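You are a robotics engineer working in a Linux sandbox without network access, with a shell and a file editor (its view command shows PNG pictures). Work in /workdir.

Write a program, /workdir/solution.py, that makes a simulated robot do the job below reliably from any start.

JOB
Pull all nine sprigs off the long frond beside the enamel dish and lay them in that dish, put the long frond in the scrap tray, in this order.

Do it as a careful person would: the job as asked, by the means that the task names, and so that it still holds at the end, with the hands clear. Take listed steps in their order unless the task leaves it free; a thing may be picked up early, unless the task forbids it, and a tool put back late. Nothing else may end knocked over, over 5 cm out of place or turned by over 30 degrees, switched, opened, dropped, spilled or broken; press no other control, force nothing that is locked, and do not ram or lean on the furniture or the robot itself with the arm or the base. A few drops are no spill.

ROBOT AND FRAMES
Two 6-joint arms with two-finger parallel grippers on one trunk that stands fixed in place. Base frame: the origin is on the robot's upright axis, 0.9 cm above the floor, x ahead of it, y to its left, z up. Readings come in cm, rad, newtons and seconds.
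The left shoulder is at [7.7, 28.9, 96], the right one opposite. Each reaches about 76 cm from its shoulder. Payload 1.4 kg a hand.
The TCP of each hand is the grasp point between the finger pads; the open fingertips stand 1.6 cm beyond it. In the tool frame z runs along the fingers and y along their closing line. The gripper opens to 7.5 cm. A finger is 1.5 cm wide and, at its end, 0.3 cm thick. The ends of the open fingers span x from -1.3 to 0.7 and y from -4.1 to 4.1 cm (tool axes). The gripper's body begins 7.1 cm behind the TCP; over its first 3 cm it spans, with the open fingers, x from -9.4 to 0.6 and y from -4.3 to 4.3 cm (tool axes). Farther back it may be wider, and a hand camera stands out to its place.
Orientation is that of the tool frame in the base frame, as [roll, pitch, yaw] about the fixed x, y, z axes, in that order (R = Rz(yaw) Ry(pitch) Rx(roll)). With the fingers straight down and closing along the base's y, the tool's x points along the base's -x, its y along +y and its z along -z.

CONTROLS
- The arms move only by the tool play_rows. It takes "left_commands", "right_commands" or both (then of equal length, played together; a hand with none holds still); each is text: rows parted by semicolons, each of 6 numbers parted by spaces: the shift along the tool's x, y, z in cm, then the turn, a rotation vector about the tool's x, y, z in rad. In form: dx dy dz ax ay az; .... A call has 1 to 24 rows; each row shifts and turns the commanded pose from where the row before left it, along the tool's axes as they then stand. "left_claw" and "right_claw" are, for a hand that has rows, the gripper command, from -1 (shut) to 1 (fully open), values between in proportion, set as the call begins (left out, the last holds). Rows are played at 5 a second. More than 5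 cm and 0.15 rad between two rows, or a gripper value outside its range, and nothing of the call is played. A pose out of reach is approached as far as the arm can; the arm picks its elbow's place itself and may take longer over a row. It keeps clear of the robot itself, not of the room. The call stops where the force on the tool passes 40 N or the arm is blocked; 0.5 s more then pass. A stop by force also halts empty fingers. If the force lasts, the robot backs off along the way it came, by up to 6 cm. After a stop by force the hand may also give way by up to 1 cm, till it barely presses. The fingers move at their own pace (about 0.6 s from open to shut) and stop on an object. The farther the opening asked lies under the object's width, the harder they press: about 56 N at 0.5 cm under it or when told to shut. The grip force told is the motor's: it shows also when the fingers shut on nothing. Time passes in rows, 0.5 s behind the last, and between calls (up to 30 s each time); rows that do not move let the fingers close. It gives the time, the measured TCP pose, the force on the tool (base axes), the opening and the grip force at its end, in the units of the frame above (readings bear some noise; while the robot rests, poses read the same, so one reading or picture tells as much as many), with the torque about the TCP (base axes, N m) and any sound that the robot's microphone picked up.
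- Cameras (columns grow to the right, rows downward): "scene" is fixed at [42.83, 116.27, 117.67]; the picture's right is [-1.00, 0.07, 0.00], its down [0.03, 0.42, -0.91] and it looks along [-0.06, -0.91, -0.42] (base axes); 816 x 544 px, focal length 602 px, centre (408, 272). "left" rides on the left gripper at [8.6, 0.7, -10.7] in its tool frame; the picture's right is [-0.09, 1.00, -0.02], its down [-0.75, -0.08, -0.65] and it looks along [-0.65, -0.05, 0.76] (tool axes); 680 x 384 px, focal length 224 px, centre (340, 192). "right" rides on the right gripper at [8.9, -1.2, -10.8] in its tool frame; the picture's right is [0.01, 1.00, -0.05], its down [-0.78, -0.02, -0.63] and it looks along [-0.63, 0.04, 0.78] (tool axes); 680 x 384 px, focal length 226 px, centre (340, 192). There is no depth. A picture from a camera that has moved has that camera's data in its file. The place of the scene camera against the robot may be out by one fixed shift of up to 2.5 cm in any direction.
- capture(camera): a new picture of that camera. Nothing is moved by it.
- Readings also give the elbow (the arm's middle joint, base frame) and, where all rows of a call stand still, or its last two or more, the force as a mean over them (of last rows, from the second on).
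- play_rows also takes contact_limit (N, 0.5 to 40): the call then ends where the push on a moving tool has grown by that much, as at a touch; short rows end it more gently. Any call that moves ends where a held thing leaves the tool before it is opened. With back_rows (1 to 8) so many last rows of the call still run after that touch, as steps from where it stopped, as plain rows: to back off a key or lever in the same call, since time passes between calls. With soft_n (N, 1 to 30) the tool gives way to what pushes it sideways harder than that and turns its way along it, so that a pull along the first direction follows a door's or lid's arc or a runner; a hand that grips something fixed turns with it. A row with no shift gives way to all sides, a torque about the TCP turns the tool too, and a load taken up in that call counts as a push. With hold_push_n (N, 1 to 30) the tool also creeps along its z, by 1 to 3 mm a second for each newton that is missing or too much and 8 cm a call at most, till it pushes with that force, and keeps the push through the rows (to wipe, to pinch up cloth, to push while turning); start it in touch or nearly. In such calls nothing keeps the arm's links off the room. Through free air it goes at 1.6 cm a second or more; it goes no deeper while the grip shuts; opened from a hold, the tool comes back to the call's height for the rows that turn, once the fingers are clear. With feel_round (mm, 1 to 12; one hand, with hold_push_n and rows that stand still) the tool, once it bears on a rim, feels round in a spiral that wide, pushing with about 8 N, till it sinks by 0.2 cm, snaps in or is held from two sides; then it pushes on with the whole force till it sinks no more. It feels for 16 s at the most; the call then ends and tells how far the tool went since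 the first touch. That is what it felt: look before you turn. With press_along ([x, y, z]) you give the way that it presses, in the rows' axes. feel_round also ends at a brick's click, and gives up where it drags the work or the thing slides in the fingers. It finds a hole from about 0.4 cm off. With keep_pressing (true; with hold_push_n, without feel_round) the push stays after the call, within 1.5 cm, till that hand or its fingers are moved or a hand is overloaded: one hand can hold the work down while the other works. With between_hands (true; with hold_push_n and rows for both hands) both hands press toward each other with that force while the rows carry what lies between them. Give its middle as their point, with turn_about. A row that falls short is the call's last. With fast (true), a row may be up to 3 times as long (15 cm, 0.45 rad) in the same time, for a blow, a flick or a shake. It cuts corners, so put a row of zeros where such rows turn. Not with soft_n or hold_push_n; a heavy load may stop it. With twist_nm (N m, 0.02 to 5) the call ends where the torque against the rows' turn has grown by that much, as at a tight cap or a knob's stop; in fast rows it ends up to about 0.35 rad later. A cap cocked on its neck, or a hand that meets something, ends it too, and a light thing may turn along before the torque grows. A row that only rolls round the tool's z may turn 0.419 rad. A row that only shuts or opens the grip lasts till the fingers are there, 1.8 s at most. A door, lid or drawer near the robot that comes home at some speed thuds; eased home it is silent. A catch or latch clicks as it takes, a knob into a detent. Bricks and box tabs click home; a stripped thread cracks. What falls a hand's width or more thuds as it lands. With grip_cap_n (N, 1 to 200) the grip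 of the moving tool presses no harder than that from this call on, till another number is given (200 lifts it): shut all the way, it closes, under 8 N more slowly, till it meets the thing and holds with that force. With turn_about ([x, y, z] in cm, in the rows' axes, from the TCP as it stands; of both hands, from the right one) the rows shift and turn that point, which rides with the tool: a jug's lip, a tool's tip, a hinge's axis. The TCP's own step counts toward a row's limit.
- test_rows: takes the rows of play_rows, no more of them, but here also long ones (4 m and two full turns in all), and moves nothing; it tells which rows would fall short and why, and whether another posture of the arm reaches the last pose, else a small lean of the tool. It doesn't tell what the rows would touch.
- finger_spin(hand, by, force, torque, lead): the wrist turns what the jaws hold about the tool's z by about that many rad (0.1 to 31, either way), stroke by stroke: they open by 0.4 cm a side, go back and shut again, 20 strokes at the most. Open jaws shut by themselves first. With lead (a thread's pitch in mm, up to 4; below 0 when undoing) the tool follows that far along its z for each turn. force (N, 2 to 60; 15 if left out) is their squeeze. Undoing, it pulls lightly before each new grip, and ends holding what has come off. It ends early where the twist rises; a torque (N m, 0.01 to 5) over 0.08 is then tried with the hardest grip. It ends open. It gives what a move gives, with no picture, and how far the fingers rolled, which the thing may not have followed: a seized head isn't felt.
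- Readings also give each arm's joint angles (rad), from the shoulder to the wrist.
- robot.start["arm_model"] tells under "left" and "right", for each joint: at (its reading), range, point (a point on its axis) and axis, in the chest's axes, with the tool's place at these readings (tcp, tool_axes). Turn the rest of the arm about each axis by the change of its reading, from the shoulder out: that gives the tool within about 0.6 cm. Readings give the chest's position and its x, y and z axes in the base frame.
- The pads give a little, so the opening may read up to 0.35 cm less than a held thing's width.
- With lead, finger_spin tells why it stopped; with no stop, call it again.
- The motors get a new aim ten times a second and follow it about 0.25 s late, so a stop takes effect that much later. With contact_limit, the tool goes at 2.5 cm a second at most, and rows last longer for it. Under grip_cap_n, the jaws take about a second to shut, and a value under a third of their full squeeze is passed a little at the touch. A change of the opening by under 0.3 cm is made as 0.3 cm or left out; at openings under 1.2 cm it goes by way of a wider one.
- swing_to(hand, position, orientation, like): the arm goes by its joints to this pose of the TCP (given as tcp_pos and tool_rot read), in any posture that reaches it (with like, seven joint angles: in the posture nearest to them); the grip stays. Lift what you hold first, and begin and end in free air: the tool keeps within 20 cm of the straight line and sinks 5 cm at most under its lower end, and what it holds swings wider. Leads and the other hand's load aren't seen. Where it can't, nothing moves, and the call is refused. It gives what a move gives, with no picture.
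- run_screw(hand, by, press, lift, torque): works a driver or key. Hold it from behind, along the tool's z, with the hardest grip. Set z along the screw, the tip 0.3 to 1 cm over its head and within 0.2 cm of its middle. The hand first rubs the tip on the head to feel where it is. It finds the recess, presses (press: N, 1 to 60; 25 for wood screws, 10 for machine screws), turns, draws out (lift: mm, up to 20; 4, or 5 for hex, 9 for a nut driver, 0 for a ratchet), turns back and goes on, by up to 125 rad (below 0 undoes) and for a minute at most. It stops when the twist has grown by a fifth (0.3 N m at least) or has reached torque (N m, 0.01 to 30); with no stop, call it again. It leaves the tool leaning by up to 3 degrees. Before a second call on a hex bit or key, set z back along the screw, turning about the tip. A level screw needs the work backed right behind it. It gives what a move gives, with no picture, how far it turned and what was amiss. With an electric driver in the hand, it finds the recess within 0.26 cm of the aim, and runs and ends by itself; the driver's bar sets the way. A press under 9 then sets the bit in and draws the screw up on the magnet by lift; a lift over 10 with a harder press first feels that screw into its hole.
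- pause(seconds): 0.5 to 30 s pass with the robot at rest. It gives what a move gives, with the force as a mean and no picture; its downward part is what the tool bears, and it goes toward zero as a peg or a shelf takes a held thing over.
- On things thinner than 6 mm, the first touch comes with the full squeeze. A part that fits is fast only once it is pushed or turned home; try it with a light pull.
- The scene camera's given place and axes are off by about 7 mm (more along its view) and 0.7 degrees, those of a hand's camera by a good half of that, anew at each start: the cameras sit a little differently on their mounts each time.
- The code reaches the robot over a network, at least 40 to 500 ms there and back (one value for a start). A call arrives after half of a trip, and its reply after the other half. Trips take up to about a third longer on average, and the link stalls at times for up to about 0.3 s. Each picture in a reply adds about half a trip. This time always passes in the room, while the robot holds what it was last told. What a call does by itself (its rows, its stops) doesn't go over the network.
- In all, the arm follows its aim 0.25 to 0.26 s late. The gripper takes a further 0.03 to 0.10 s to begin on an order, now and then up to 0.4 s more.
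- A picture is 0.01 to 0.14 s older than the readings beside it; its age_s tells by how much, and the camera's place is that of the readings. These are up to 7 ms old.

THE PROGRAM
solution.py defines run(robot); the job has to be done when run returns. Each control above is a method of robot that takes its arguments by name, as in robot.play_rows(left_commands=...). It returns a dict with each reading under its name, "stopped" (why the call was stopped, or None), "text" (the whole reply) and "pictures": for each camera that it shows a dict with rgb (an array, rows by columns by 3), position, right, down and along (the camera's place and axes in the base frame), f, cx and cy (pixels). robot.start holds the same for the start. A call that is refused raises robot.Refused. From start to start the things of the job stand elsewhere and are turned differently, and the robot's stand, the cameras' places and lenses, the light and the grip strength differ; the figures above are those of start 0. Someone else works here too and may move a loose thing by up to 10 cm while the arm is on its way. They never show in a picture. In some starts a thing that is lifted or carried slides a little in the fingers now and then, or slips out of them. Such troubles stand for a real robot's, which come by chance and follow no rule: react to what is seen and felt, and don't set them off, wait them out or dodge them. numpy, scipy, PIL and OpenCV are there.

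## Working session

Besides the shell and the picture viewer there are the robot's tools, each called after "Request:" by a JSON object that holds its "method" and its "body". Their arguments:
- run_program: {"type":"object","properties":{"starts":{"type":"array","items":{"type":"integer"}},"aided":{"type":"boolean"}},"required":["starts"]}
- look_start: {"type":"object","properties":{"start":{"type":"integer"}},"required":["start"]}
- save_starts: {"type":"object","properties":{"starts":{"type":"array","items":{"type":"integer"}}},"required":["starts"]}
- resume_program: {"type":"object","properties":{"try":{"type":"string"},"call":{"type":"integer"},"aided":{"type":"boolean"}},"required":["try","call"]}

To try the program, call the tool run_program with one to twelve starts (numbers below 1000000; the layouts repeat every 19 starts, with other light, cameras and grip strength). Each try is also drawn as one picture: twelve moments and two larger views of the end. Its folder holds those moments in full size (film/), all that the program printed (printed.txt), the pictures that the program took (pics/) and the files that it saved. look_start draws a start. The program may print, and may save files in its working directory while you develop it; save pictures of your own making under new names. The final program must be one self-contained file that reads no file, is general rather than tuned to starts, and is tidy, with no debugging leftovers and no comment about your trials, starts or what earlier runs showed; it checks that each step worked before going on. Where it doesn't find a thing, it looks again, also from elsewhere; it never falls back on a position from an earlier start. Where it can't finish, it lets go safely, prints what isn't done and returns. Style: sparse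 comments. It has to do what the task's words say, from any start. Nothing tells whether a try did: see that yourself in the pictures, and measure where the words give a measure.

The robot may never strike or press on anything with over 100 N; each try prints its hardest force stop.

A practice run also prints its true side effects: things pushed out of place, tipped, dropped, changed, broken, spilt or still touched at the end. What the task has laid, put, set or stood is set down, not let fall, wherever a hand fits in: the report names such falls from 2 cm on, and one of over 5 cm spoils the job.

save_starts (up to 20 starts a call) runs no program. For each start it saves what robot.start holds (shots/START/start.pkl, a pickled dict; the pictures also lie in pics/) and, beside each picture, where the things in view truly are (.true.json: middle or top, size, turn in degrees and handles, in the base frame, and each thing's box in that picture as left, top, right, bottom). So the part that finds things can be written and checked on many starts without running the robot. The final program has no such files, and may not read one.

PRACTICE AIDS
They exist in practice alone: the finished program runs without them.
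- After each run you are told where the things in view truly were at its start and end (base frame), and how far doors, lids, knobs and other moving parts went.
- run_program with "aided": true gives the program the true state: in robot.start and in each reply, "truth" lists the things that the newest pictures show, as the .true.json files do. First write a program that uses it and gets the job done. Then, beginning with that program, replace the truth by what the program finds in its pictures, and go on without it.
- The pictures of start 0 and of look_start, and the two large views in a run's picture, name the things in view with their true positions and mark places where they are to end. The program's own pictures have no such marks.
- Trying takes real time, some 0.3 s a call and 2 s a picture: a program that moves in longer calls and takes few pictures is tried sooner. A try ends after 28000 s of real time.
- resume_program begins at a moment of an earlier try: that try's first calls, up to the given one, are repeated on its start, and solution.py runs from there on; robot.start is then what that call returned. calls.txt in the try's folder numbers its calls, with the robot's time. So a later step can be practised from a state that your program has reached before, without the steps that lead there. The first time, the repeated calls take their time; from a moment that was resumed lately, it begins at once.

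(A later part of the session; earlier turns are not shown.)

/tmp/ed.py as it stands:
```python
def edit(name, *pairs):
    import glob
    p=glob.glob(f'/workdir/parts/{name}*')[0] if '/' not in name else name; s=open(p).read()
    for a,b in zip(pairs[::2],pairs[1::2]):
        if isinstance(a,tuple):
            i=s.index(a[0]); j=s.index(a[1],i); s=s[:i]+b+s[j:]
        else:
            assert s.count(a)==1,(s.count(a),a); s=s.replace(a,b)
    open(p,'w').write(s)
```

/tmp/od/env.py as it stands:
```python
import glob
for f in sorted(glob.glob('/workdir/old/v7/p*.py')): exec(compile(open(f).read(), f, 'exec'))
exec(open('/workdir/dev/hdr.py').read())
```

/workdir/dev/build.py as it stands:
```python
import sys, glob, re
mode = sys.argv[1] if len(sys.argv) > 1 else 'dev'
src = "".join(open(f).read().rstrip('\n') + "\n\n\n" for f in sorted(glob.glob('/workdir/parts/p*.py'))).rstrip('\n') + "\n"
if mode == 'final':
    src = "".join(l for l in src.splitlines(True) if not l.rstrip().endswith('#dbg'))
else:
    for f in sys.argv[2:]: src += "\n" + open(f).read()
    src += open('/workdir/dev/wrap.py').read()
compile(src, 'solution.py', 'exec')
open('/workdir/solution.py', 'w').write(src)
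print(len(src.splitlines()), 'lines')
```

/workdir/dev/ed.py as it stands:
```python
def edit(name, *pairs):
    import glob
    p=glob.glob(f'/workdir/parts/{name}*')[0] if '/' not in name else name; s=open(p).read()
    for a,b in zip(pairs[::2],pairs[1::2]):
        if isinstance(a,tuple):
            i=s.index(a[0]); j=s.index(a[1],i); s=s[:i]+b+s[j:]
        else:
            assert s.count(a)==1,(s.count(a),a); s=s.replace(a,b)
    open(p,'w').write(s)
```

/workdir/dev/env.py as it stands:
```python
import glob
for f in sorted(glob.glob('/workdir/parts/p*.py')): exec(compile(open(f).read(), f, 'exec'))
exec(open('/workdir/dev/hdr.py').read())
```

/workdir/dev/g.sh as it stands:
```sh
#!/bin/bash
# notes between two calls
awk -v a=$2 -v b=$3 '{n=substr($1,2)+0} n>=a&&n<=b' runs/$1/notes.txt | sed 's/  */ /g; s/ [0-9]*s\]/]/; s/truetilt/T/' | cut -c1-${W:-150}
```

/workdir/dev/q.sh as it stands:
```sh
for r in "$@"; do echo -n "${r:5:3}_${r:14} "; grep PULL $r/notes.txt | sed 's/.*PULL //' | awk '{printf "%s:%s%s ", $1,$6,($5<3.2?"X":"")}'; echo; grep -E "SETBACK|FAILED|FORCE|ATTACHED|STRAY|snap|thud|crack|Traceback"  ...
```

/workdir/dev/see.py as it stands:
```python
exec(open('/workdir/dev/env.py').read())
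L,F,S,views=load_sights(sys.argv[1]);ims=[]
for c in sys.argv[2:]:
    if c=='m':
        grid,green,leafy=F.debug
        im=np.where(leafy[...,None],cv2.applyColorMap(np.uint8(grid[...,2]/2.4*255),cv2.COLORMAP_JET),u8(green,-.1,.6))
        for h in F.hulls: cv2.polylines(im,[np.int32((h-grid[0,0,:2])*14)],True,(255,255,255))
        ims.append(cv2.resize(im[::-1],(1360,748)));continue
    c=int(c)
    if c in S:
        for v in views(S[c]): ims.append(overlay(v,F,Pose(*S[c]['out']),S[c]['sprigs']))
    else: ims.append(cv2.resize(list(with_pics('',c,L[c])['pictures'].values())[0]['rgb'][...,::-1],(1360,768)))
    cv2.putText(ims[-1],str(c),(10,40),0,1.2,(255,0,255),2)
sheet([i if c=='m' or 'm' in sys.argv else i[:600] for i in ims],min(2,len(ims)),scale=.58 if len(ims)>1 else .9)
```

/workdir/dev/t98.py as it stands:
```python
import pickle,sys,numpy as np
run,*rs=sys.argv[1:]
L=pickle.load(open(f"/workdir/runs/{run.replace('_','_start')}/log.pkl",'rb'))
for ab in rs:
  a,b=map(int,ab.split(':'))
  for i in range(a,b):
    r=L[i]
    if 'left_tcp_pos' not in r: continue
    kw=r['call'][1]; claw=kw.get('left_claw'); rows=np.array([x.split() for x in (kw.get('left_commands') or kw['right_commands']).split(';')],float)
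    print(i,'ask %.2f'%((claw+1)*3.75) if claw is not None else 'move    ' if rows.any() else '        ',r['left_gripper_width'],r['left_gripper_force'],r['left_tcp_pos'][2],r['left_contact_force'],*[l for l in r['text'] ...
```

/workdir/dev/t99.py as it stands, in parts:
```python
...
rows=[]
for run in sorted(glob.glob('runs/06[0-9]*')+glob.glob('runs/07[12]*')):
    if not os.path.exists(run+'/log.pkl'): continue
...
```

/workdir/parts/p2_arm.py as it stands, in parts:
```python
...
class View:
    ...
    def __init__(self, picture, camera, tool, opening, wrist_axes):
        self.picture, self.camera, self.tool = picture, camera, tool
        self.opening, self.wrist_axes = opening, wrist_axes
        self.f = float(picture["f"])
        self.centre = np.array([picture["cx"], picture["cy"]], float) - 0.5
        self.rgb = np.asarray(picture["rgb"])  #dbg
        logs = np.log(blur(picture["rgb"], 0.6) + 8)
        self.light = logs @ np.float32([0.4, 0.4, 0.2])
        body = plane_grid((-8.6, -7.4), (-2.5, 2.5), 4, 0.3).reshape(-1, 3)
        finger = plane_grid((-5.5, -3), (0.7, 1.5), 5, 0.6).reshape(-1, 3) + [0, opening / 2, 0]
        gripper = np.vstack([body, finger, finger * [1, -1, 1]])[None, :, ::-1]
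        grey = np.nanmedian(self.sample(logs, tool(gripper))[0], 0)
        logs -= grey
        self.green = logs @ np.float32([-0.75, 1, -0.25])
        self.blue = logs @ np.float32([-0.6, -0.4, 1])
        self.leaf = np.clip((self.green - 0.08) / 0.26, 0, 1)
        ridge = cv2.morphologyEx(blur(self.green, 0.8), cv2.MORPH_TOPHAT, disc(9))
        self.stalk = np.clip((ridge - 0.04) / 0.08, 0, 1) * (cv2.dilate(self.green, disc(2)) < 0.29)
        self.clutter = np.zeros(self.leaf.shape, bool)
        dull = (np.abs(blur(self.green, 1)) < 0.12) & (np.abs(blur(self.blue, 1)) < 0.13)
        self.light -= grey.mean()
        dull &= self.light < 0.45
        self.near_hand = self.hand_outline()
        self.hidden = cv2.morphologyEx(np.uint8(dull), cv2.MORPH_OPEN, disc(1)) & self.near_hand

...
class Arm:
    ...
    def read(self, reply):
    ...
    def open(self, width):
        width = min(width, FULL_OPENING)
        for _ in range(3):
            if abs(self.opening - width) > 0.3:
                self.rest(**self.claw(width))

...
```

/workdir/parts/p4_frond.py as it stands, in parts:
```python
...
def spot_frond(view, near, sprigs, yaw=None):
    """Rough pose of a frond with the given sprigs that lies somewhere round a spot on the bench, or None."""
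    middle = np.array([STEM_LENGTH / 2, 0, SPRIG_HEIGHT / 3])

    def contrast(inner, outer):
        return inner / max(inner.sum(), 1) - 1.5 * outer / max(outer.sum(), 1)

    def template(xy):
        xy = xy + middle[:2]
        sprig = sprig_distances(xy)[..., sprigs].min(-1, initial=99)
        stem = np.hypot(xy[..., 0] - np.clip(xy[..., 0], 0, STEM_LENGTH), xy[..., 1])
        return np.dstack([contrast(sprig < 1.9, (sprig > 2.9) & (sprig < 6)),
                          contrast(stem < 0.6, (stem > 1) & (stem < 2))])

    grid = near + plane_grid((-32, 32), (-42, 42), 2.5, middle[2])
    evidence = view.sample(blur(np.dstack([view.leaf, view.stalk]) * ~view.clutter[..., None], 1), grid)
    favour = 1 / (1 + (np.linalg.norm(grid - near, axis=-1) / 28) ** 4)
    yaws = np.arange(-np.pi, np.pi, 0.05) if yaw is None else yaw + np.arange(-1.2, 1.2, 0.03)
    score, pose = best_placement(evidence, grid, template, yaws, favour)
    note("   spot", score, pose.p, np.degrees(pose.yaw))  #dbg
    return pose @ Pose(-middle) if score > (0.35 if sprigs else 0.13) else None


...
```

```bash
cd /workdir && cat > /tmp/e8.py <<'EOF'
exec(open('/workdir/dev/ed.py').read())
edit('p2','(ridge - 0.04) / 0.08','(ridge - 0.02) / 0.08')
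edit('p4','0.35 if sprigs else 0.13','0.35 if sprigs else 0.16')
EOF
python3 /tmp/e8.py; grep -n "\.stalk" parts/*.py | cut -c1-150; for r in runs/079_*; do [ -f $r/notes.txt ] && echo ${r:14} "minsight" $(grep -a " sight" $r/notes.txt | awk '{print $4}' | sort -n | head -4 | tr '\n' ' ') spot $(grep -a "  spot" $r/notes.txt | awk '{print $4}' | tr '\n' ' ') $(grep -a "learnt like" $r/notes.txt | grep -o "0\.[0-9]*" | sort -n | head -1) short $(grep -a -c "SHORT an\|SHORT left\|SHORT right" $r/notes.txt) $(grep -a "located" $r/notes.txt | sed 's/.*frame//; s/  */ /g'); done; W=150 bash dev/g.sh 079_start185 700 800 | grep -v "sight\|stem \[\|line_up"
```

```text
parts/p2_arm.py:35:        self.stalk = np.clip((ridge - 0.02) / 0.08, 0, 1) * (cv2.dilate(self.green, disc(2)) < 0.29)
parts/p4_frond.py:34:    evidence = view.sample(blur(np.dstack([view.leaf, view.stalk]) * ~view.clutter[..., None], 1), grid)
parts/p4_frond.py:239:    image = view.uncluttered(view.stalk, 2)
168 minsight 0.79 0.88 0.88 0.88 spot 0.68 0.67 0.52 0.93 short 0 [ 17.17 -1.04 0.52 -15.83 -1.12 0.52] tray
169 minsight 0.83 0.88 0.88 0.89 spot 0.67 0.61 0.67 0.91 short 0 [ 17.74 -0.28 0.54 -15.26 0.05 0.54] tray
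170 minsight 0.63 0.73 0.76 0.77 spot 0.89 0.78 0.64 0.92 short 2 [ 16.8 0.63 0.69 -16.12 -1.65 0.69] tray
171 minsight 0.58 0.58 0.66 0.73 spot 0.8 0.87 0.66 0.95 short 0 [ 17.01 0.21 0.45 -15.99 -0.22 0.45] tray
172 minsight 0.0 0.0 0.15 0.15 spot 0.64 0.62 0.49 0.96 short 0 [ 16.83 -0.73 0.51 -16.17 -0.75 0.51] tray
173 minsight 0.45 0.45 0.76 0.76 spot 0.8 0.86 0.48 0.96 short 1 [ 16.29 0.09 0.71 -16.71 -0.14 0.71] tray
174 minsight 0.77 0.78 0.83 0.87 spot 0.75 0.71 0.52 0.94 short 0 [ 17.18 -2.23 0.44 -15.79 -0.8 0.44] tray
175 minsight 0.7 0.77 0.79 0.81 spot 0.82 0.85 0.57 0.94 short 3 [ 16.55 -0.18 0.99 -16.45 0.11 0.99] tray
183 minsight 0.49 0.49 0.78 0.87 spot 0.64 0.62 0.55 0.95 short 0 [ 16.81 0.26 0.71 -16.18 -0.64 0.71] tray
185 minsight 0.84 0.85 0.87 0.87 spot 0.82 0.77 0.61 0.95 short 0 [ 16.49 -0.48 0.58 -16.49 -1.65 0.58] tray
186 minsight 0.82 0.82 0.86 0.88 spot 0.78 0.76 0.59 0.93 short 0 [ 16.71 -0.66 0.73 -16.27 -1.58 0.73] tray
[700] LAY [-6.45 3.95 0.67] -43.47 -0.92
[708] release [ 0.08 -0.13 0.23] 4.51
[712] == gather
[714] strays? 5.96 7.32 True
[716] strays? 10.64 13.2 True
[716] STRAY left [-15.65 7. 0.9 ] 339 32
[716] MEET left [] cost 1.4 at [-25.5 0. 4.94] 74.37 tips [22.5 -0.28 -0.36] 176.49 [-0.27 0.39] w 0.6 2.4
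[738] width 0.59
[742] == gather
[749] strays? 6.88 8.64 True
[751] strays? 12.16 14.64 True
[751] STRAY right [-16.06 6.83 0.9 ] 373 105
[755] strays? 14.36 17.92 True
[755] STRAY right [-15.65 6.75 0.9 ] 506 84
[757] strays? 14.64 18.4 True
[757] STRAY right [-15.88 6.85 0.9 ] 524 18
[767] touched True 0.68
[781] SHORT stopped in row 1 (right hand): the held thing left the tool; the commanded pose is now the measured one
[793] == lay
[798] LAY [-8.41 -0.57 1.34] -11.3 -0.92
```

```bash
cd /workdir && python3 dev/build.py final && awk 'length>120' solution.py; (python3 dev/mock.py shed 3 | cut -c1-160 & python3 dev/mock.py none 5 | cut -c1-160; wait); python3 dev/build.py dev; rm -rf old/v14; cp -r parts old/v14
```

```text
1888 lines
    pluck ATTACHED [0, 1, 2, 3, 4, 5, 6, 7, 8] -> [0, 2, 3, 4, 5, 6, 7, 8] [0, 1, 2, 3, 4, 5, 6, 7, 8] [0.7 0.  0.7 0.7 0.7 0.7 0.7 0.7 0.7]
    pluck ATTACHED [0, 1, 2, 3, 4, 5, 6, 7, 8] -> [0, 2, 3, 4, 5, 6, 7] [0, 1, 2, 3, 4, 5, 6, 7, 8] [0.7 0.  0.7 0.7 0.7 0.7 0.7 0.7 0. ]
    pluck ATTACHED [0, 1, 2, 3, 4, 5, 6, 7, 8] -> [0, 2, 3, 4, 5, 6, 7] [0, 2, 3, 4, 5, 6, 7, 8] [0.7 0.  0.7 0.7 0.7 0.7 0.7 0.7 0. ]
    pluck SETBACK no sprig came away in the fingers
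    pluck ATTACHED [0, 2, 3, 4, 5, 6, 7, 8] -> [0, 2, 3, 4, 5, 6, 7] [0, 2, 3, 4, 5, 6, 7] [0.7 0.  0.7 0.7 0.7 0.7 0.7 0.7 0. ]
    gather STRAY left [-18.5   4.7   0.9] 298 1017
    gather STRAY left [-18.51   4.71   0.9 ] 304 1014
    gather STRAY left [-18.51   4.72   0.9 ] 298 1020
    gather STRAY left [-46.08  13.45   0.9 ] 431 1350
    gather STRAY right [-46.08  13.45   0.9 ] 431 1350
    gather STRAY right [-46.09  13.41   0.9 ] 428 1404
    gather STRAY right [-46.1   13.41   0.9 ] 426 1512
3 in dish 9 stem -2.4 regrips 1 817s 657 calls 83 pics cpu 26 pick_up_frond/frond-rim:1.19 pluck/hands:1.87 gather/bowl frond:-0.59 lay/tip-rim right:1.07
5 in dish 9 stem -2.4 regrips 1 712s 573 calls 72 pics cpu 31 lay/rim left:0.22 pluck/bowl frond:-0.51 pluck/frond-left:0.93 pluck/hands:1.78
2009 lines
```

Request:
{"method": "run_program", "body": {"starts": [176,177,178,179,180,181,184,201,202,205]}}

```text
start 176: the program ran to its end; ended at 808 s after 710 calls; force stops 0; side effects: none; picture: runs/080_start176/film.png
truly, at the start (base frame, cm): enamel dish middle [49.0, 16.4, 77.3], turned 101.0 degrees; leafy sprig middle [47.9, -35.5, 76.7], turned 69.0 degrees; leafy sprig middle [39.4, -32.7, 76.7], turned 69.0 degrees; leafy sprig middle [50.1, -28.2, 76.7], turned 69.0 degrees; leafy sprig middle [42.3, -25.6, 76.7], turned 69.0 degrees; leafy sprig middle [52.5, -20.9, 76.7], turned 69.0 degrees; leafy sprig middle [46.0, -18.2, 76.7], turned 69.0 degrees; leafy sprig middle [54.8, -14.6, 76.7], turned 69.0 degrees; leafy sprig middle [48.9, -11.8, 76.7], turned 69.0 degrees; leafy sprig middle [53.4, -8.1, 76.7], turned 69.0 degrees; long frond middle [46.4, -27.0, 76.1], turned 69.0 degrees; scrap tray top [51.0, 59.1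, 76.2], turned 87.0 degrees
truly, at the end (base frame, cm): enamel dish middle [44.3, 22.6, 77.3], turned 101.0 degrees; leafy sprig middle [49.8, 20.2, 77.1], turned 121.0 degrees; leafy sprig middle [41.4, 12.7, 77.1], turned 99.0 degrees; leafy sprig middle [41.7, 18.8, 77.1], turned 40.0 degrees; leafy sprig middle [45.5, 24.8, 77.1], turned 28.0 degrees; leafy sprig middle [40.3, 25.4, 77.1], turned 91.0 degrees; leafy sprig middle [49.0, 28.1, 77.3], turned 73.0 degrees; leafy sprig middle [42.2, 31.0, 77.1], turned 175.0 degrees; leafy sprig middle [48.3, 33.4, 77.1], turned 14.0 degrees; leafy sprig middle [37.4, 30.9, 77.1], turned 148.0 degrees; long frond middle [51.4, 58.9, 76.5], turned -91.0 degrees; scrap tray top [50.8, 59.2, 76.2], turned 87.0 degrees; scrap tray middle [50.8, 59.2, 77.5], turned 87.0 degrees; moringa sprig middle [67.6, 62.5, 77.1], turned 89.0 degrees; moringa sprig middle [68.6, 64.5, 78.2], turned 89.0 degrees; moringa sprig middle [72.4, 60.0, 78.6], turned 89.0 degrees

start 177: the program ran to its end; ended at 1069 s after 674 calls; force stops 0; side effects: long frond was let fall 2 cm into its place; picture: runs/080_start177/film.png
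truly, at the start (base frame, cm): enamel dish middle [35.3, 18.7, 75.6], turned 100.0 degrees; leafy sprig middle [52.3, -27.5, 75.0], turned 111.0 degrees; leafy sprig middle [44.1, -31.1, 75.0], turned 111.0 degrees; leafy sprig middle [49.1, -20.6, 75.0], turned 111.0 degrees; leafy sprig middle [41.5, -23.9, 75.0], turned 111.0 degrees; leafy sprig middle [45.9, -13.5, 75.0], turned 111.0 degrees; leafy sprig middle [39.3, -15.8, 75.0], turned 111.0 degrees; leafy sprig middle [43.4, -7.3, 75.0], turned 111.0 degrees; leafy sprig middle [37.2, -9.2, 75.0], turned 111.0 degrees; leafy sprig middle [38.0, -3.4, 75.0], turned 111.0 degrees; long frond middle [45.5, -22.2, 74.4], turned 111.0 degrees; scrap tray top [35.4, 56.9, 74.5], turned 112.0 degrees; steel bowl middle [66.0, 30.5, 80.7], turned 97.0 degrees
truly, at the end (base frame, cm): enamel dish middle [35.2, 18.7, 75.6], turned 99.0 degrees; leafy sprig middle [36.3, 8.7, 75.4], turned -125.0 degrees; leafy sprig middle [40.9, 13.6, 75.4], turned 19.0 degrees; leafy sprig middle [31.1, 13.3, 75.4], turned -172.0 degrees; leafy sprig middle [36.8, 17.1, 75.4], turned 47.0 degrees; leafy sprig middle [30.8, 19.3, 75.4], turned -171.0 degrees; leafy sprig middle [39.8, 22.7, 75.4], turned 30.0 degrees; leafy sprig middle [33.3, 24.6, 75.7], turned -91.0 degrees; leafy sprig middle [38.2, 28.9, 75.4], turned 7.0 degrees; leafy sprig middle [29.8, 27.6, 75.4], turned 152.0 degrees; long frond middle [35.9, 57.0, 74.8], turned -68.0 degrees; scrap tray top [35.2, 56.9, 74.5], turned 112.0 degrees; scrap tray middle [35.2, 56.9, 75.9], turned 112.0 degrees; moringa sprig middle [50.3, 66.6, 75.5], turned 97.0 degrees; moringa sprig middle [51.0, 68.8, 76.6], turned 97.0 degrees; moringa sprig middle [55.4,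 64.8, 76.9], turned 97.0 degrees

start 178: the program ran to its end; ended at 936 s after 712 calls; force stops 0; side effects: long sprig broken; picture: runs/080_start178/film.png
truly, at the start (base frame, cm): enamel dish middle [45.2, 17.3, 77.1], turned 102.0 degrees; leafy sprig middle [51.1, -30.2, 76.5], turned 99.0 degrees; leafy sprig middle [42.4, -32.0, 76.5], turned 99.0 degrees; leafy sprig middle [49.4, -22.8, 76.5], turned 99.0 degrees; leafy sprig middle [41.3, -24.4, 76.5], turned 99.0 degrees; leafy sprig middle [47.9, -15.2, 76.5], turned 99.0 degrees; leafy sprig middle [40.8, -16.1, 76.5], turned 99.0 degrees; leafy sprig middle [46.7, -8.7, 76.5], turned 99.0 degrees; leafy sprig middle [40.2, -9.1, 76.5], turned 99.0 degrees; leafy sprig middle [42.2, -3.7, 76.5], turned 99.0 degrees; long frond middle [45.6, -23.6, 75.9], turned 99.0 degrees; scrap tray top [40.7, 60.4, 76.0], turned 90.0 degrees
truly, at the end (base frame, cm): enamel dish middle [45.2, 17.3, 77.1], turned 102.0 degrees; leafy sprig middle [50.4, 7.4, 76.9], turned -111.0 degrees; leafy sprig middle [46.3, 10.3, 76.9], turned 141.0 degrees; leafy sprig middle [41.8, 14.0, 76.9], turned 101.0 degrees; leafy sprig middle [50.0, 16.4, 76.9], turned 17.0 degrees; leafy sprig middle [47.8, 21.9, 76.9], turned -79.0 degrees; leafy sprig middle [40.8, 20.4, 76.9], turned 117.0 degrees; leafy sprig middle [43.7, 27.0, 76.9], turned 161.0 degrees; leafy sprig middle [48.1, 28.0, 76.9], turned 16.0 degrees; leafy sprig middle [38.0, 25.8, 76.9], turned 130.0 degrees; long frond middle [41.8, 60.1, 76.3], turned -88.0 degrees; scrap tray top [40.4, 60.5, 76.0], turned 90.0 degrees; scrap tray middle [40.4, 60.5, 77.4], turned 90.0 degrees; moringa sprig middle [63.7, 66.5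, 76.9], turned 90.0 degrees; moringa sprig middle [68.6, 64.1, 78.4], turned 90.0 degrees; moringa sprig middle [65.2, 74.8, 76.9], turned 90.0 degrees

start 179: the program ran to its end; ended at 1130 s after 794 calls; force stops 0; side effects: none; picture: runs/080_start179/film.png
truly, at the start (base frame, cm): enamel dish middle [45.7, 20.7, 76.4], turned 96.0 degrees; leafy sprig middle [57.8, -27.8, 75.8], turned 103.0 degrees; leafy sprig middle [49.2, -30.3, 75.8], turned 103.0 degrees; leafy sprig middle [55.6, -20.6, 75.8], turned 103.0 degrees; leafy sprig middle [47.6, -22.8, 75.8], turned 103.0 degrees; leafy sprig middle [53.5, -13.1, 75.8], turned 103.0 degrees; leafy sprig middle [46.6, -14.5, 75.8], turned 103.0 degrees; leafy sprig middle [51.9, -6.7, 75.8], turned 103.0 degrees; leafy sprig middle [45.5, -7.6, 75.8], turned 103.0 degrees; leafy sprig middle [47.1, -2.0, 75.8], turned 103.0 degrees; long frond middle [51.8, -21.7, 75.2], turned 103.0 degrees; scrap tray top [41.8, 57.6, 75.3], turned 81.0 degrees
truly, at the end (base frame, cm): enamel dish middle [45.7, 20.7, 76.4], turned 96.0 degrees; leafy sprig middle [41.1, 15.2, 77.1], turned -44.0 degrees; leafy sprig middle [51.0, 13.7, 76.2], turned 14.0 degrees; leafy sprig middle [47.7, 19.4, 76.2], turned 153.0 degrees; leafy sprig middle [41.1, 21.1, 76.2], turned 63.0 degrees; leafy sprig middle [50.3, 23.7, 76.2], turned 166.0 degrees; leafy sprig middle [44.2, 26.7, 76.2], turned 134.0 degrees; leafy sprig middle [48.0, 30.5, 76.2], turned 83.0 degrees; leafy sprig middle [44.0, 11.1, 76.2], turned 49.0 degrees; leafy sprig middle [40.4, 30.7, 76.2], turned 154.0 degrees; long frond middle [42.4, 57.8, 75.6], turned -98.0 degrees; scrap tray top [41.3, 58.0, 75.3],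 turned 80.0 degrees; scrap tray middle [41.3, 58.0, 76.7], turned 80.0 degrees; moringa sprig middle [61.4, 66.8, 76.3], turned 94.0 degrees; moringa sprig middle [62.3, 68.9, 77.4], turned 94.0 degrees; moringa sprig middle [66.4, 64.7, 77.7], turned 94.0 degrees

start 180: the program ran to its end; ended at 866 s after 687 calls; force stops 0; side effects: none; picture: runs/080_start180/film.png
truly, at the start (base frame, cm): enamel dish middle [41.5, 17.0, 75.7], turned 85.0 degrees; leafy sprig middle [52.2, -29.8, 75.1], turned 96.0 degrees; leafy sprig middle [43.4, -31.1, 75.1], turned 96.0 degrees; leafy sprig middle [51.0, -22.3, 75.1], turned 96.0 degrees; leafy sprig middle [42.8, -23.4, 75.1], turned 96.0 degrees; leafy sprig middle [49.9, -14.6, 75.1], turned 96.0 degrees; leafy sprig middle [42.8, -15.1, 75.1], turned 96.0 degrees; leafy sprig middle [49.1, -8.0, 75.1], turned 96.0 degrees; leafy sprig middle [42.6, -8.1, 75.1], turned 96.0 degrees; leafy sprig middle [44.9, -2.8, 75.1], turned 96.0 degrees; long frond middle [47.1, -22.9, 74.5], turned 96.0 degrees; scrap tray top [42.2, 53.1, 74.6], turned 108.0 degrees
truly, at the end (base frame, cm): enamel dish middle [41.5, 17.0, 75.7], turned 85.0 degrees; leafy sprig middle [47.4, -6.2, 76.2], turned 27.0 degrees; leafy sprig middle [37.3, 8.8, 75.5], turned 65.0 degrees; leafy sprig middle [45.3, 12.1, 75.5], turned 84.0 degrees; leafy sprig middle [37.4, 15.0, 75.5], turned 75.0 degrees; leafy sprig middle [45.0, 18.1, 75.5], turned 86.0 degrees; leafy sprig middle [37.5, 21.5, 75.5], turned 64.0 degrees; leafy sprig middle [42.0, 23.3, 75.7], turned 46.0 degrees; leafy sprig middle [46.0, 26.5, 75.5], turned 4.0 degrees; leafy sprig middle [37.7, 27.2, 75.5], turned 136.0 degrees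; long frond middle [42.1, -23.3, 74.5], turned 87.0 degrees; scrap tray top [42.2, 53.1, 74.6], turned 108.0 degrees; large steel basin middle [79.9, -9.8, 81.6], turned 93.0 degrees; steel bowl middle [71.9, 27.6, 80.8], turned 97.0 degrees
Not done: not all sprigs are in the dish, and the frond isn't in the scrap tray (a loose sprig went out of sight).

start 181: the program ran to its end; ended at 936 s after 754 calls; force stops 0; side effects: none; picture: runs/080_start181/film.png
truly, at the start (base frame, cm): enamel dish middle [41.2, 12.8, 77.0], turned 95.0 degrees; leafy sprig middle [42.0, -35.4, 76.4], turned 86.0 degrees; leafy sprig middle [33.0, -35.2, 76.4], turned 86.0 degrees; leafy sprig middle [42.0, -27.8, 76.4], turned 86.0 degrees; leafy sprig middle [33.7, -27.5, 76.4], turned 86.0 degrees; leafy sprig middle [42.2, -20.0, 76.4], turned 86.0 degrees; leafy sprig middle [35.1, -19.3, 76.4], turned 86.0 degrees; leafy sprig middle [42.5, -13.4, 76.4], turned 86.0 degrees; leafy sprig middle [36.1, -12.4, 76.4], turned 86.0 degrees; leafy sprig middle [39.2, -7.5, 76.4], turned 86.0 degrees; long frond middle [38.1, -27.7, 75.8], turned 86.0 degrees; scrap tray top [36.0, 49.0, 75.9], turned 95.0 degrees
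truly, at the end (base frame, cm): enamel dish middle [41.2, 12.8, 77.0], turned 95.0 degrees; leafy sprig middle [46.2, 3.6, 77.7], turned -157.0 degrees; leafy sprig middle [46.1, 10.2, 76.8], turned 5.0 degrees; leafy sprig middle [39.8, 1.8, 76.8], turned 98.0 degrees; leafy sprig middle [37.3, 9.8, 76.8], turned 95.0 degrees; leafy sprig middle [43.3, 14.6, 76.8], turned 95.0 degrees; leafy sprig middle [35.9, 15.9, 76.8], turned 86.0 degrees; leafy sprig middle [40.1, 19.6, 76.8], turned 53.0 degrees; leafy sprig middle [43.9, 23.9, 76.8], turned 5.0 degrees; leafy sprig middle [35.3, 22.5, 76.8], turned 136.0 degrees; long frond middle [37.0, 49.6, 76.2], turned -84.0 degrees; scrap tray top [35.8, 49.2, 75.9], turned 96.0 degrees; scrap tray middle [35.8, 49.2, 77.2], turned 96.0 degrees; moringa sprig middle [56.1, 59.6, 76.8], turned 92.0 degrees; moringa sprig middle [57.0, 61.8, 77.9], turned 92.0 degrees; moringa sprig middle [61.0, 57.4, 78.3], turned 92.0 degrees

start 184: the program ran to its end; ended at 887 s after 733 calls; force stops 0; side effects: none; picture: runs/080_start184/film.png
truly, at the start (base frame, cm): enamel dish middle [41.7, 14.6, 76.4], turned 98.0 degrees; leafy sprig middle [43.4, -33.2, 75.8], turned 62.0 degrees; leafy sprig middle [35.3, -29.3, 75.8], turned 62.0 degrees; leafy sprig middle [46.5, -26.3, 75.8], turned 62.0 degrees; leafy sprig middle [39.1, -22.7, 75.8], turned 62.0 degrees; leafy sprig middle [49.9, -19.3, 75.8], turned 62.0 degrees; leafy sprig middle [43.8, -15.8, 75.8], turned 62.0 degrees; leafy sprig middle [53.0, -13.4, 75.8], turned 62.0 degrees; leafy sprig middle [47.6, -9.9, 75.8], turned 62.0 degrees; leafy sprig middle [52.4, -6.7, 75.8], turned 62.0 degrees; long frond middle [43.0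, -24.6, 75.2], turned 62.0 degrees; scrap tray top [40.2, 57.1, 75.3], turned 82.0 degrees; steel bowl middle [69.6, 28.4, 81.4], turned 81.0 degrees
truly, at the end (base frame, cm): enamel dish middle [41.7, 14.6, 76.4], turned 98.0 degrees; leafy sprig middle [47.2, 6.1, 76.2], turned -83.0 degrees; leafy sprig middle [40.4, 7.8, 76.2], turned 126.0 degrees; leafy sprig middle [45.5, 13.1, 76.2], turned 64.0 degrees; leafy sprig middle [36.7, 13.3, 76.2], turned 71.0 degrees; leafy sprig middle [45.9, 19.9, 76.4], turned 166.0 degrees; leafy sprig middle [38.4, 18.7, 76.2], turned 112.0 degrees; leafy sprig middle [41.5, 24.5, 76.2], turned 151.0 degrees; leafy sprig middle [46.5, 25.8, 76.2], turned 10.0 degrees; leafy sprig middle [36.0, 23.7, 76.2], turned 147.0 degrees; long frond middle [41.7, 57.0, 75.6], turned -96.0 degrees; scrap tray top [39.8, 57.2, 75.3], turned 82.0 degrees; scrap tray middle [39.8, 57.2, 76.6], turned 82.0 degrees; moringa sprig middle [57.2, 65.4, 76.2], turned 94.0 degrees; moringa sprig middle [58.0, 67.6, 77.3], turned 94.0 degrees; moringa sprig middle [62.2, 63.4, 77.7], turned 94.0 degrees

start 201: the program ran to its end; ended at 922 s after 792 calls; force stops 0; side effects: none; picture: runs/080_start201/film.png
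truly, at the start (base frame, cm): enamel dish middle [51.4, 29.6, 76.5], turned 93.0 degrees; leafy sprig middle [61.7, -18.7, 75.9], turned 110.0 degrees; leafy sprig middle [53.4, -22.2, 75.9], turned 110.0 degrees; leafy sprig middle [58.6, -11.8, 75.9], turned 110.0 degrees; leafy sprig middle [51.0, -15.0, 75.9], turned 110.0 degrees; leafy sprig middle [55.6, -4.7, 75.9], turned 110.0 degrees; leafy sprig middle [48.9, -6.9, 75.9], turned 110.0 degrees; leafy sprig middle [53.3, 1.5, 75.9], turned 110.0 degrees; leafy sprig middle [47.0, -0.2, 75.9], turned 110.0 degrees; leafy sprig middle [47.9, 5.6, 75.9], turned 110.0 degrees; long frond middle [55.0, -13.4, 75.3], turned 110.0 degrees; scrap tray top [53.1, 65.9, 75.4], turned 92.0 degrees
truly, at the end (base frame, cm): enamel dish middle [51.3, 29.6, 76.5], turned 93.0 degrees; leafy sprig middle [46.6, 24.1, 76.3], turned 172.0 degrees; leafy sprig middle [56.6, 21.5, 76.3], turned 8.0 degrees; leafy sprig middle [54.8, 26.2, 76.3], turned 66.0 degrees; leafy sprig middle [50.2, 30.2, 76.3], turned 21.0 degrees; leafy sprig middle [45.7, 33.8, 76.3], turned 175.0 degrees; leafy sprig middle [55.8, 33.6, 76.3], turned 17.0 degrees; leafy sprig middle [50.2, 37.3, 76.5], turned 129.0 degrees; leafy sprig middle [54.9, 39.8, 76.3], turned 114.0 degrees; leafy sprig middle [46.9, 39.7, 76.4], turned 154.0 degrees; long frond middle [53.9, 66.3, 75.7], turned -87.0 degrees; scrap tray top [52.7, 66.0, 75.4], turned 93.0 degrees; scrap tray middle [52.7, 66.0, 76.8], turned 93.0 degrees; moringa sprig middle [66.7, 75.6, 76.3], turned 96.0 degrees; moringa sprig middle [67.5, 77.8, 77.4], turned 96.0 degrees; moringa sprig middle [71.8, 73.8, 77.8], turned 96.0 degrees

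start 202: the program ran to its end; ended at 1037 s after 748 calls; force stops 0; side effects: none; picture: runs/080_start202/film.png
truly, at the start (base frame, cm): enamel dish middle [50.2, 8.8, 76.6], turned 90.0 degrees; leafy sprig middle [59.7, -36.3, 76.1], turned 109.0 degrees; leafy sprig middle [51.4, -39.6, 76.1], turned 109.0 degrees; leafy sprig middle [56.8, -29.3, 76.1], turned 109.0 degrees; leafy sprig middle [49.1, -32.3, 76.1], turned 109.0 degrees; leafy sprig middle [54.0, -22.1, 76.1], turned 109.0 degrees; leafy sprig middle [47.2, -24.2, 76.1], turned 109.0 degrees; leafy sprig middle [51.7, -15.9, 76.1], turned 109.0 degrees; leafy sprig middle [45.4, -17.4, 76.1], turned 109.0 degrees; leafy sprig middle [46.4, -11.7, 76.1], turned 109.0 degrees; long frond middle [53.2, -30.8, 75.4], turned 109.0 degrees; scrap tray top [54.3, 44.5, 75.5], turned 98.0 degrees
truly, at the end (base frame, cm): enamel dish middle [50.2, 8.8, 76.6], turned 90.0 degrees; leafy sprig middle [46.0, 4.5, 77.6], turned 126.0 degrees; leafy sprig middle [55.3, 4.4, 76.5], turned -1.0 degrees; leafy sprig middle [50.8, 7.1, 76.7], turned 67.0 degrees; leafy sprig middle [53.8, 12.1, 76.5], turned -11.0 degrees; leafy sprig middle [45.8, 12.3, 76.5], turned 160.0 degrees; leafy sprig middle [47.1, -0.6, 76.5], turned 90.0 degrees; leafy sprig middle [49.7, 16.6, 76.6], turned 144.0 degrees; leafy sprig middle [54.4, 18.1, 76.5], turned 0.0 degrees; leafy sprig middle [45.1, 18.9, 76.5], turned 145.0 degrees; long frond middle [54.3, 44.3, 75.8], turned -82.0 degrees; scrap tray top [54.0, 44.5, 75.5], turned 98.0 degrees; scrap tray middle [54.0, 44.5, 76.9], turned 98.0 degrees; moringa sprig middle [65.7, 58.7, 76.5], turned 95.0 degrees; moringa sprig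 middle [66.5, 60.9, 77.6], turned 95.0 degrees; moringa sprig middle [70.7, 56.7, 78.0], turned 95.0 degrees

start 205: the program ran to its end; ended at 253 s after 202 calls; force stops 0; side effects: long sprig broken; picture: runs/080_start205/film.png
truly, at the start (base frame, cm): enamel dish middle [39.5, 14.2, 77.0], turned 100.0 degrees; leafy sprig middle [52.4, -32.7, 76.4], turned 115.0 degrees; leafy sprig middle [44.5, -36.9, 76.4], turned 115.0 degrees; leafy sprig middle [48.7, -26.0, 76.4], turned 115.0 degrees; leafy sprig middle [41.4, -29.8, 76.4], turned 115.0 degrees; leafy sprig middle [45.1, -19.2, 76.4], turned 115.0 degrees; leafy sprig middle [38.6, -22.0, 76.4], turned 115.0 degrees; leafy sprig middle [42.2, -13.2, 76.4], turned 115.0 degrees; leafy sprig middle [36.1, -15.4, 76.4], turned 115.0 degrees; leafy sprig middle [36.5, -9.7, 76.4], turned 115.0 degrees; long frond middle [45.3, -27.9, 75.8], turned 115.0 degrees; scrap tray top [31.0, 50.4, 75.9], turned 94.0 degrees
truly, at the end (base frame, cm): enamel dish middle [39.5, 14.2, 77.0], turned 100.0 degrees; leafy sprig middle [53.1, -34.2, 76.4], turned 102.0 degrees; leafy sprig middle [44.5, -36.5, 76.4], turned 102.0 degrees; leafy sprig middle [51.1, -26.9, 76.4], turned 102.0 degrees; leafy sprig middle [43.1, -28.9, 76.4], turned 102.0 degrees; leafy sprig middle [49.2, -19.4, 76.4], turned 102.0 degrees; leafy sprig middle [42.2, -20.6, 76.4], turned 102.0 degrees; leafy sprig middle [47.7, -12.9, 76.4], turned 102.0 degrees; leafy sprig middle [41.3, -13.7, 76.4], turned 102.0 degrees; leafy sprig middle [33.3, 24.6, 76.8], turned -159.0 degrees; long frond middle [47.3, -27.9, 75.8], turned 102.0 degrees; scrap tray top [31.0, 50.4, 75.9], turned 94.0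 degrees; large steel basin middle [75.2, -9.9, 82.9], turned 132.0 degrees; steel bowl middle [66.2, 23.0, 82.0], turned 96.0 degrees
Not done: not all sprigs are in the dish, and the frond isn't in the scrap tray (the hands can't meet at the next sprig).
```

```bash
cd /workdir; bash dev/q.sh runs/080_* | cut -c1-110 | uniq | head -70; python3 dev/t98.py 080_205 62:135 | grep -v "^[0-9]*          " | cut -c1-80
```

```text
080_176 8:3 7:5 6:2 5:1 4:3 3:2 2:1 1:0 0:2 
[107] SETBACK the dish was moved
[595] SETBACK a sprig slipped out of the hand
080_177 8:6 7:2 6:1 5:2 4:2 3:2 2:1 1:2 0:1 
080_178 8:3 7:2 6:2 5:5 4:2 3:4 2:1 1:2 0:2 
080_179 8:6 7:1X 6:5 5:2 4:2 3:1 2:4 1:2 0:2 
[215] SETBACK no sprig came away in the fingers
080_180 8:6 7:1 6:2 5:2 4:2 3:2 2:2 1:2 0:1X 
[167] HEARD play_rows heard: snap
[642] SETBACK no sprig came away in the fingers
[649] SETBACK a loose sprig went out of sight
[653] SETBACK a loose sprig went out of sight
[657] SETBACK a loose sprig went out of sight
[661] SETBACK a loose sprig went out of sight
[665] SETBACK a loose sprig went out of sight
[665] FAILED a loose sprig went out of sight
080_181 8:6 7:4 6:1 5:2 4:2 3:2 2:0 1:2 0:2 
[485] HEARD play_rows heard: snap
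[534] SETBACK a sprig slipped out of the hand
080_184 8:6 7:2 6:3 5:4 4:2 3:4 2:4 1:1 0:0 
080_201 8:2 7:2 6:2 5:4 4:3 3:5 2:2 1:0 0:2 
[562] HEARD play_rows heard: thud
[605] SETBACK a sprig slipped out of the hand
[676] STRAY left [-25.97 4.85 0.9 ] 318 1809
[679] STRAY left [-26.36 4.64 0.9 ] 322 1674
[682] STRAY left [-26.29 4.6 0.9 ] 333 1485
[686] SETBACK the left hand met something
[691] STRAY left [-26.19 4.91 0.9 ] 314 1863
[695] STRAY left [-26.57 4.74 0.9 ] 322 1431
080_202 8:6 7:2 6:2 5:1 4:2 3:2 2:1 1:2 0:1 
[292] HEARD play_rows heard: snap
[329] SETBACK a sprig slipped out of the hand
[628] SETBACK the frond isn't where it was expected
080_205 8:1X 8:3X 
[100] SETBACK no sprig came away in the fingers
[167] SETBACK the hands can't meet at the next sprig
[169] SETBACK the hands can't meet at the next sprig
[171] SETBACK the hands can't meet at the next sprig
[173] SETBACK the hands can't meet at the next sprig
[175] SETBACK the hands can't meet at the next sprig
[177] SETBACK the hands can't meet at the next sprig
[177] FAILED the hands can't meet at the next sprig
63 move     7.51 0.2 93.64 [-0.2, -0.4, 0.7] 
65 move     7.51 0.1 98.1 [-0.7, 1.6, -1.1] 
67 move     7.51 0.0 88.1 [-0.2, 0.5, 0.1] 
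68 ask 4.91 4.9 0.1 88.09 [-1.0, 0.2, 1.0] 
69 move     4.9 0.0 88.09 [-0.7, -0.2, -0.9] 
70 move     4.9 0.1 88.09 [0.1, -0.2, 1.0] 
71 move     4.9 0.1 85.06 [-1.5, 0.8, -0.5] 
73 move     4.9 0.1 84.84 [-1.7, 0.6, -0.2] 
74 move     4.9 0.2 85.2 [0.2, 0.6, -0.1] 
75 move     4.9 0.1 81.79 [-0.4, 0.5, 0.8] 
76 move     4.9 0.0 81.41 [0.2, 0.2, -0.7] 
78 ask 3.23 3.11 3.3 81.37 [0.4, -0.8, -0.3] STOP
79 ask 2.91 2.93 0.1 81.38 [2.0, -1.2, 0.8] STOP
85 ask 3.42 3.46 0.0 81.41 [0.6, -0.2, 0.1] 
86 ask 3.26 3.17 0.4 81.4 [0.8, -0.5, 0.3] 
87 ask 2.97 2.9 2.5 81.41 [-0.3, -0.3, 0.2] STOP
93 move     2.86 0.1 81.11 [0.5, 0.3, 0.1] 
99 ask 2.66 2.54 4.0 81.09 [0.9, -1.2, 0.6] 
100 ask 4.91 4.93 0.2 81.09 [0.4, -0.2, -0.3] 
101 ask 5.43 5.44 0.1 81.17 [-0.8, 0.0, 0.9] 
102 move     5.44 0.1 89.69 [-1.4, 1.2, -0.4] 
103 move     5.44 0.1 89.69 [0.2, 0.5, -0.3] 
104 move     5.44 0.2 98.74 [1.9, -1.4, -0.1] 
106 move     5.44 0.0 88.16 [-1.0, 0.5, -0.2] 
107 ask 4.91 4.93 0.1 88.24 [-0.8, 1.0, 0.7] 
108 move     4.93 0.1 88.24 [-0.3, 0.3, -0.1] 
109 move     4.93 0.1 88.24 [-1.1, 0.0, -0.5] 
110 move     4.93 0.1 85.29 [1.6, 0.4, 0.1] 
112 move     4.93 0.1 84.22 [0.6, 0.3, 0.0] 
113 move     4.93 0.1 84.77 [1.3, -1.4, -0.5] 
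114 move     4.93 0.0 81.36 [0.4, -0.5, 0.8] 
115 move     4.93 0.0 81.0 [0.0, -0.5, 0.8] 
117 move     4.93 0.1 80.9 [-2.4, 0.6, 0.9] 
118 move     4.93 0.0 80.85 [-0.5, -1.3, -0.1] 
119 move     4.93 0.0 80.88 [0.5, -0.8, -0.5] 
121 ask 3.23 3.08 2.6 80.98 [-1.1, -0.7, 0.5] STOP
122 ask 2.88 2.84 4.7 80.99 [-0.4, -1.3, 0.0] STOP
128 move     2.81 2.6 80.74 [0.9, -1.1, 1.7] 
134 move     2.83 3.1 81.32 [-0.3, 1.2, -1.5] 
```

```bash
cd /workdir && W=170 bash dev/g.sh 080_start205 0 150 | grep -v "line_up"
```

```text
[0] == find_dish
[7] camera shift left [-0.69 -0.12 0.99]
[7] skew [ 0.3 3.31 -0.25] misses 0.72
[7] dish 
[7] == find_tray
[11] tray 
[11] == learn_frond
[13] spot 0.9 [ 46.31 -27.76 76.24] 120.8
[15] spot 0.83 [ 46.34 -27.67 76.24] 120.8
[35] camera shift right [0.27 0.16 0.22]
[35] BA 783 558 [2.52 0.98 4.23] 2.38
[35] plane [0.02 0.75] -0.38 204 0.23
[35] stem [4.15 2.15 0.3 ] 0.1 0.04
[35] learnt likeness [0.91 0.96 0.97 0.97 0.97 0.97 0.97 0.97 0.97 0.95]
[35] learnt 
[35] == pick_up_frond
[35] pick right [2.1 0. 0.32] [ 0.25 0. -0.97]
[39] sight 0.95 x [-0.37 0.44 -0.18] [-0. 0.1 -0. ] tilt [-0.2 0.7]
[46] sight 0.95 x [-0.08 -0. -0.07] [ 0.6 0.5 -0.2] tilt [-0.7 1.3]
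[50] sight 0.95 x [ 0.04 0.04 -0.05] [0.1 0.4 0.1] tilt [-1.1 1.5]
[57] touched True 0.49
[59] width 0.5
[64] sight 0.95 x [ 0.04 -0.14 -0.06] [-0.7 0.4 1.3] tilt [0.2 0.7]
[64] == pluck
[66] sight 0.96 x [-0.12 1.69 0.55] [-2.2 -1. -2.4] tilt [ 1.4 -1.4]
[66] plan 8 0.21
[66] MEET left [8] cost 0.0 at [-9. -3. 3.53] 94.54 tips [35.91 -0.06 -1.07] -170.0 [-0.25 0. ] w 2.51 4.91
[72] sight 0.88 x [-0.64 -0.68 -0.43] [-0.2 -0.9 -0. ] tilt [1.3 0.4]
[77] sight 0.83 x [-0.17 0.07 -0.14] [-0.1 -0.2 0.1] tilt [1.5 0.4]
[78] SHORT stopped in row 1 (left hand): the held thing left the tool; the commanded pose is now the measured one
[79] SHORT stopped in row 1 (left hand): the held thing left the tool; the commanded pose is now the measured one
[87] SHORT stopped in row 1 (left hand): the held thing left the tool; the commanded pose is now the measured one
[99] PULL 8 -170 2.5 2.9 2.54 1 0
[100] SETBACK no sprig came away in the fingers
[102] == pluck
[105] sight 0.96 x [0.15 0.49 0.53] [-0. 0.6 -0.3] tilt [-0.8 -0.3]
[105] plan 8 0.76
[105] MEET left [8] cost 0.52 at [-9. -3. 3.56] 94.54 tips [35.64 -0.11 -1.04] -170.0 [-0.39 0. ] w 2.51 4.91
[111] sight 0.89 x [-0.45 -0.82 -0.3 ] [-0.2 0.3 0.4] tilt [0.2 0. ]
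[116] sight 0.8 x [-0.1 0.01 0.08] [0.5 0. 0.3] tilt [0.2 0.5]
[120] sight 0.79 x [-0.15 -0.05 0.06] [0.1 0.2 0.1] tilt [0. 0.6]
[121] SHORT stopped in row 1 (left hand): the held thing left the tool; the commanded pose is now the measured one
[122] SHORT stopped in row 1 (left hand): the held thing left the tool; the commanded pose is now the measured one
[140] HEARD play_rows heard: pop
[145] PULL 8 -170 2.5 2.84 2.81 3 1
[147] == lay
```

```bash
cd /workdir && grep -a -h "\] *stem \[[^]]*\] 0\.[0-9]* 0" runs/0[678]*/notes.txt | sed 's/.*stem//; s/  */ /g' | sort -u | awk '{print $(NF), $(NF-1), $0}' | sort -n | cut -d' ' -f3- | head -8; python3 dev/see.py runs/080_start205 m
```

```text
 [4.15 2.15 0.3 ] 0.1 0.04
 [-0.3 -2.3 0.3] 0.09 0.09
 [-0.1 0.45 0.3 ] 0.14 0.13
 [-1.05 -1.05 0.3 ] 0.14 0.13
 [-0.85 -0.7 0.3 ] 0.12 0.14
 [-0.65 -1.1 0.3 ] 0.15 0.16
 [-0.25 -1.35 0.3 ] 0.15 0.17
 [-0.6 -1.1 0.3] 0.15 0.17
```

View /workdir/v/a.png

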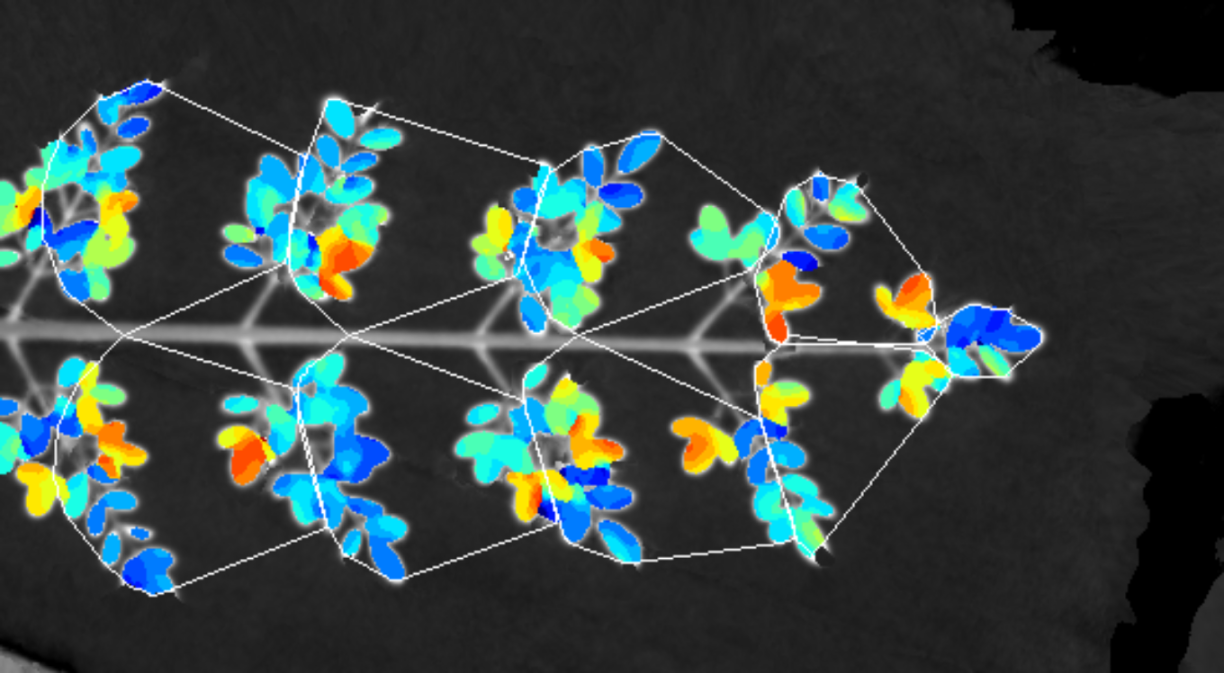

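```bash
cd /workdir && W=150 bash dev/g.sh 080_start180 585 653 | grep -v "line_up\|stem \["; python3 dev/t99.py >/dev/null 2>&1; sed -i "s#glob.glob('runs/06\[0-9\]\*')+glob.glob('runs/07\[12\]\*')#sys.argv[1:]#" dev/t99.py; python3 dev/t99.py runs/079_* runs/080_* | cut -c1-220; python3 dev/see.py runs/080_start180 647 649
```

```text
[589] sight 0.94 x [ 0.25 -1.23 0.18] [-1.1 -0.3 -0.7] tilt [ 0.2 -0.7]
[594] sight 0.92 x [ 0.11 -0.19 -0.15] [-0.6 0.2 0. ] tilt [-0. -1.3]
[599] SHORT stopped in row 1 (left hand): the held thing left the tool; the commanded pose is now the measured one
[605] HEARD play_rows heard: pop
[641] PULL 0 -74 5.0 4.53 2.7 1 1
[642] SETBACK no sprig came away in the fingers
[643] == gather
[647] sight 0.99 x [0. 0. 0.] [0. 0. 0.] tilt [-0.1 0.2]
[647] strays? 1.84 6.96 False
[647] strays? 2.0 3.88 True
[649] strays? 1.68 5.68 False
[649] SETBACK a loose sprig went out of sight
[649] == gather
[651] sight 0.96 x [0. 0. 0.] [0. 0. 0.] tilt [-0.1 0.2]
[651] strays? 1.8 5.36 False
[651] strays? 1.8 3.36 True
[653] strays? 1.04 3.28 False
[653] SETBACK a loose sprig went out of sight
[653] == gather
079_168 51 stops 7 dt 1.60 158:4.72>4.27@1.9>4.54 688:4.66>4.19@3.8>4.5S
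079_169 54 stops 11 dt 1.20
079_170 41 stops 6 dt 1.60
079_171 46 stops 7 dt 1.45
079_172 41 stops 3 dt 1.50
079_173 45 stops 7 dt 1.50
079_174 48 stops 11 dt 1.30
079_175 47 stops 0 dt 1.80 582:4.94>4.56@2.0>4.56
079_183 47 stops 8 dt 1.10
079_185 53 stops 4 dt 1.10 424:4.74>4.25@3.8>4.59S
079_186 45 stops 4 dt 1.50
080_176 47 stops 5 dt 1.30
080_177 40 stops 7 dt 1.40
080_178 54 stops 5 dt 1.10 202:4.48>4.1@1.9>4.1
080_179 58 stops 7 dt 1.50
080_180 48 stops 9 dt 1.15
080_181 57 stops 7 dt 1.40
080_184 38 stops 7 dt 1.20
080_201 52 stops 9 dt 1.00
080_202 49 stops 1 dt 1.40
080_205 5 stops 3 dt 1.10
```

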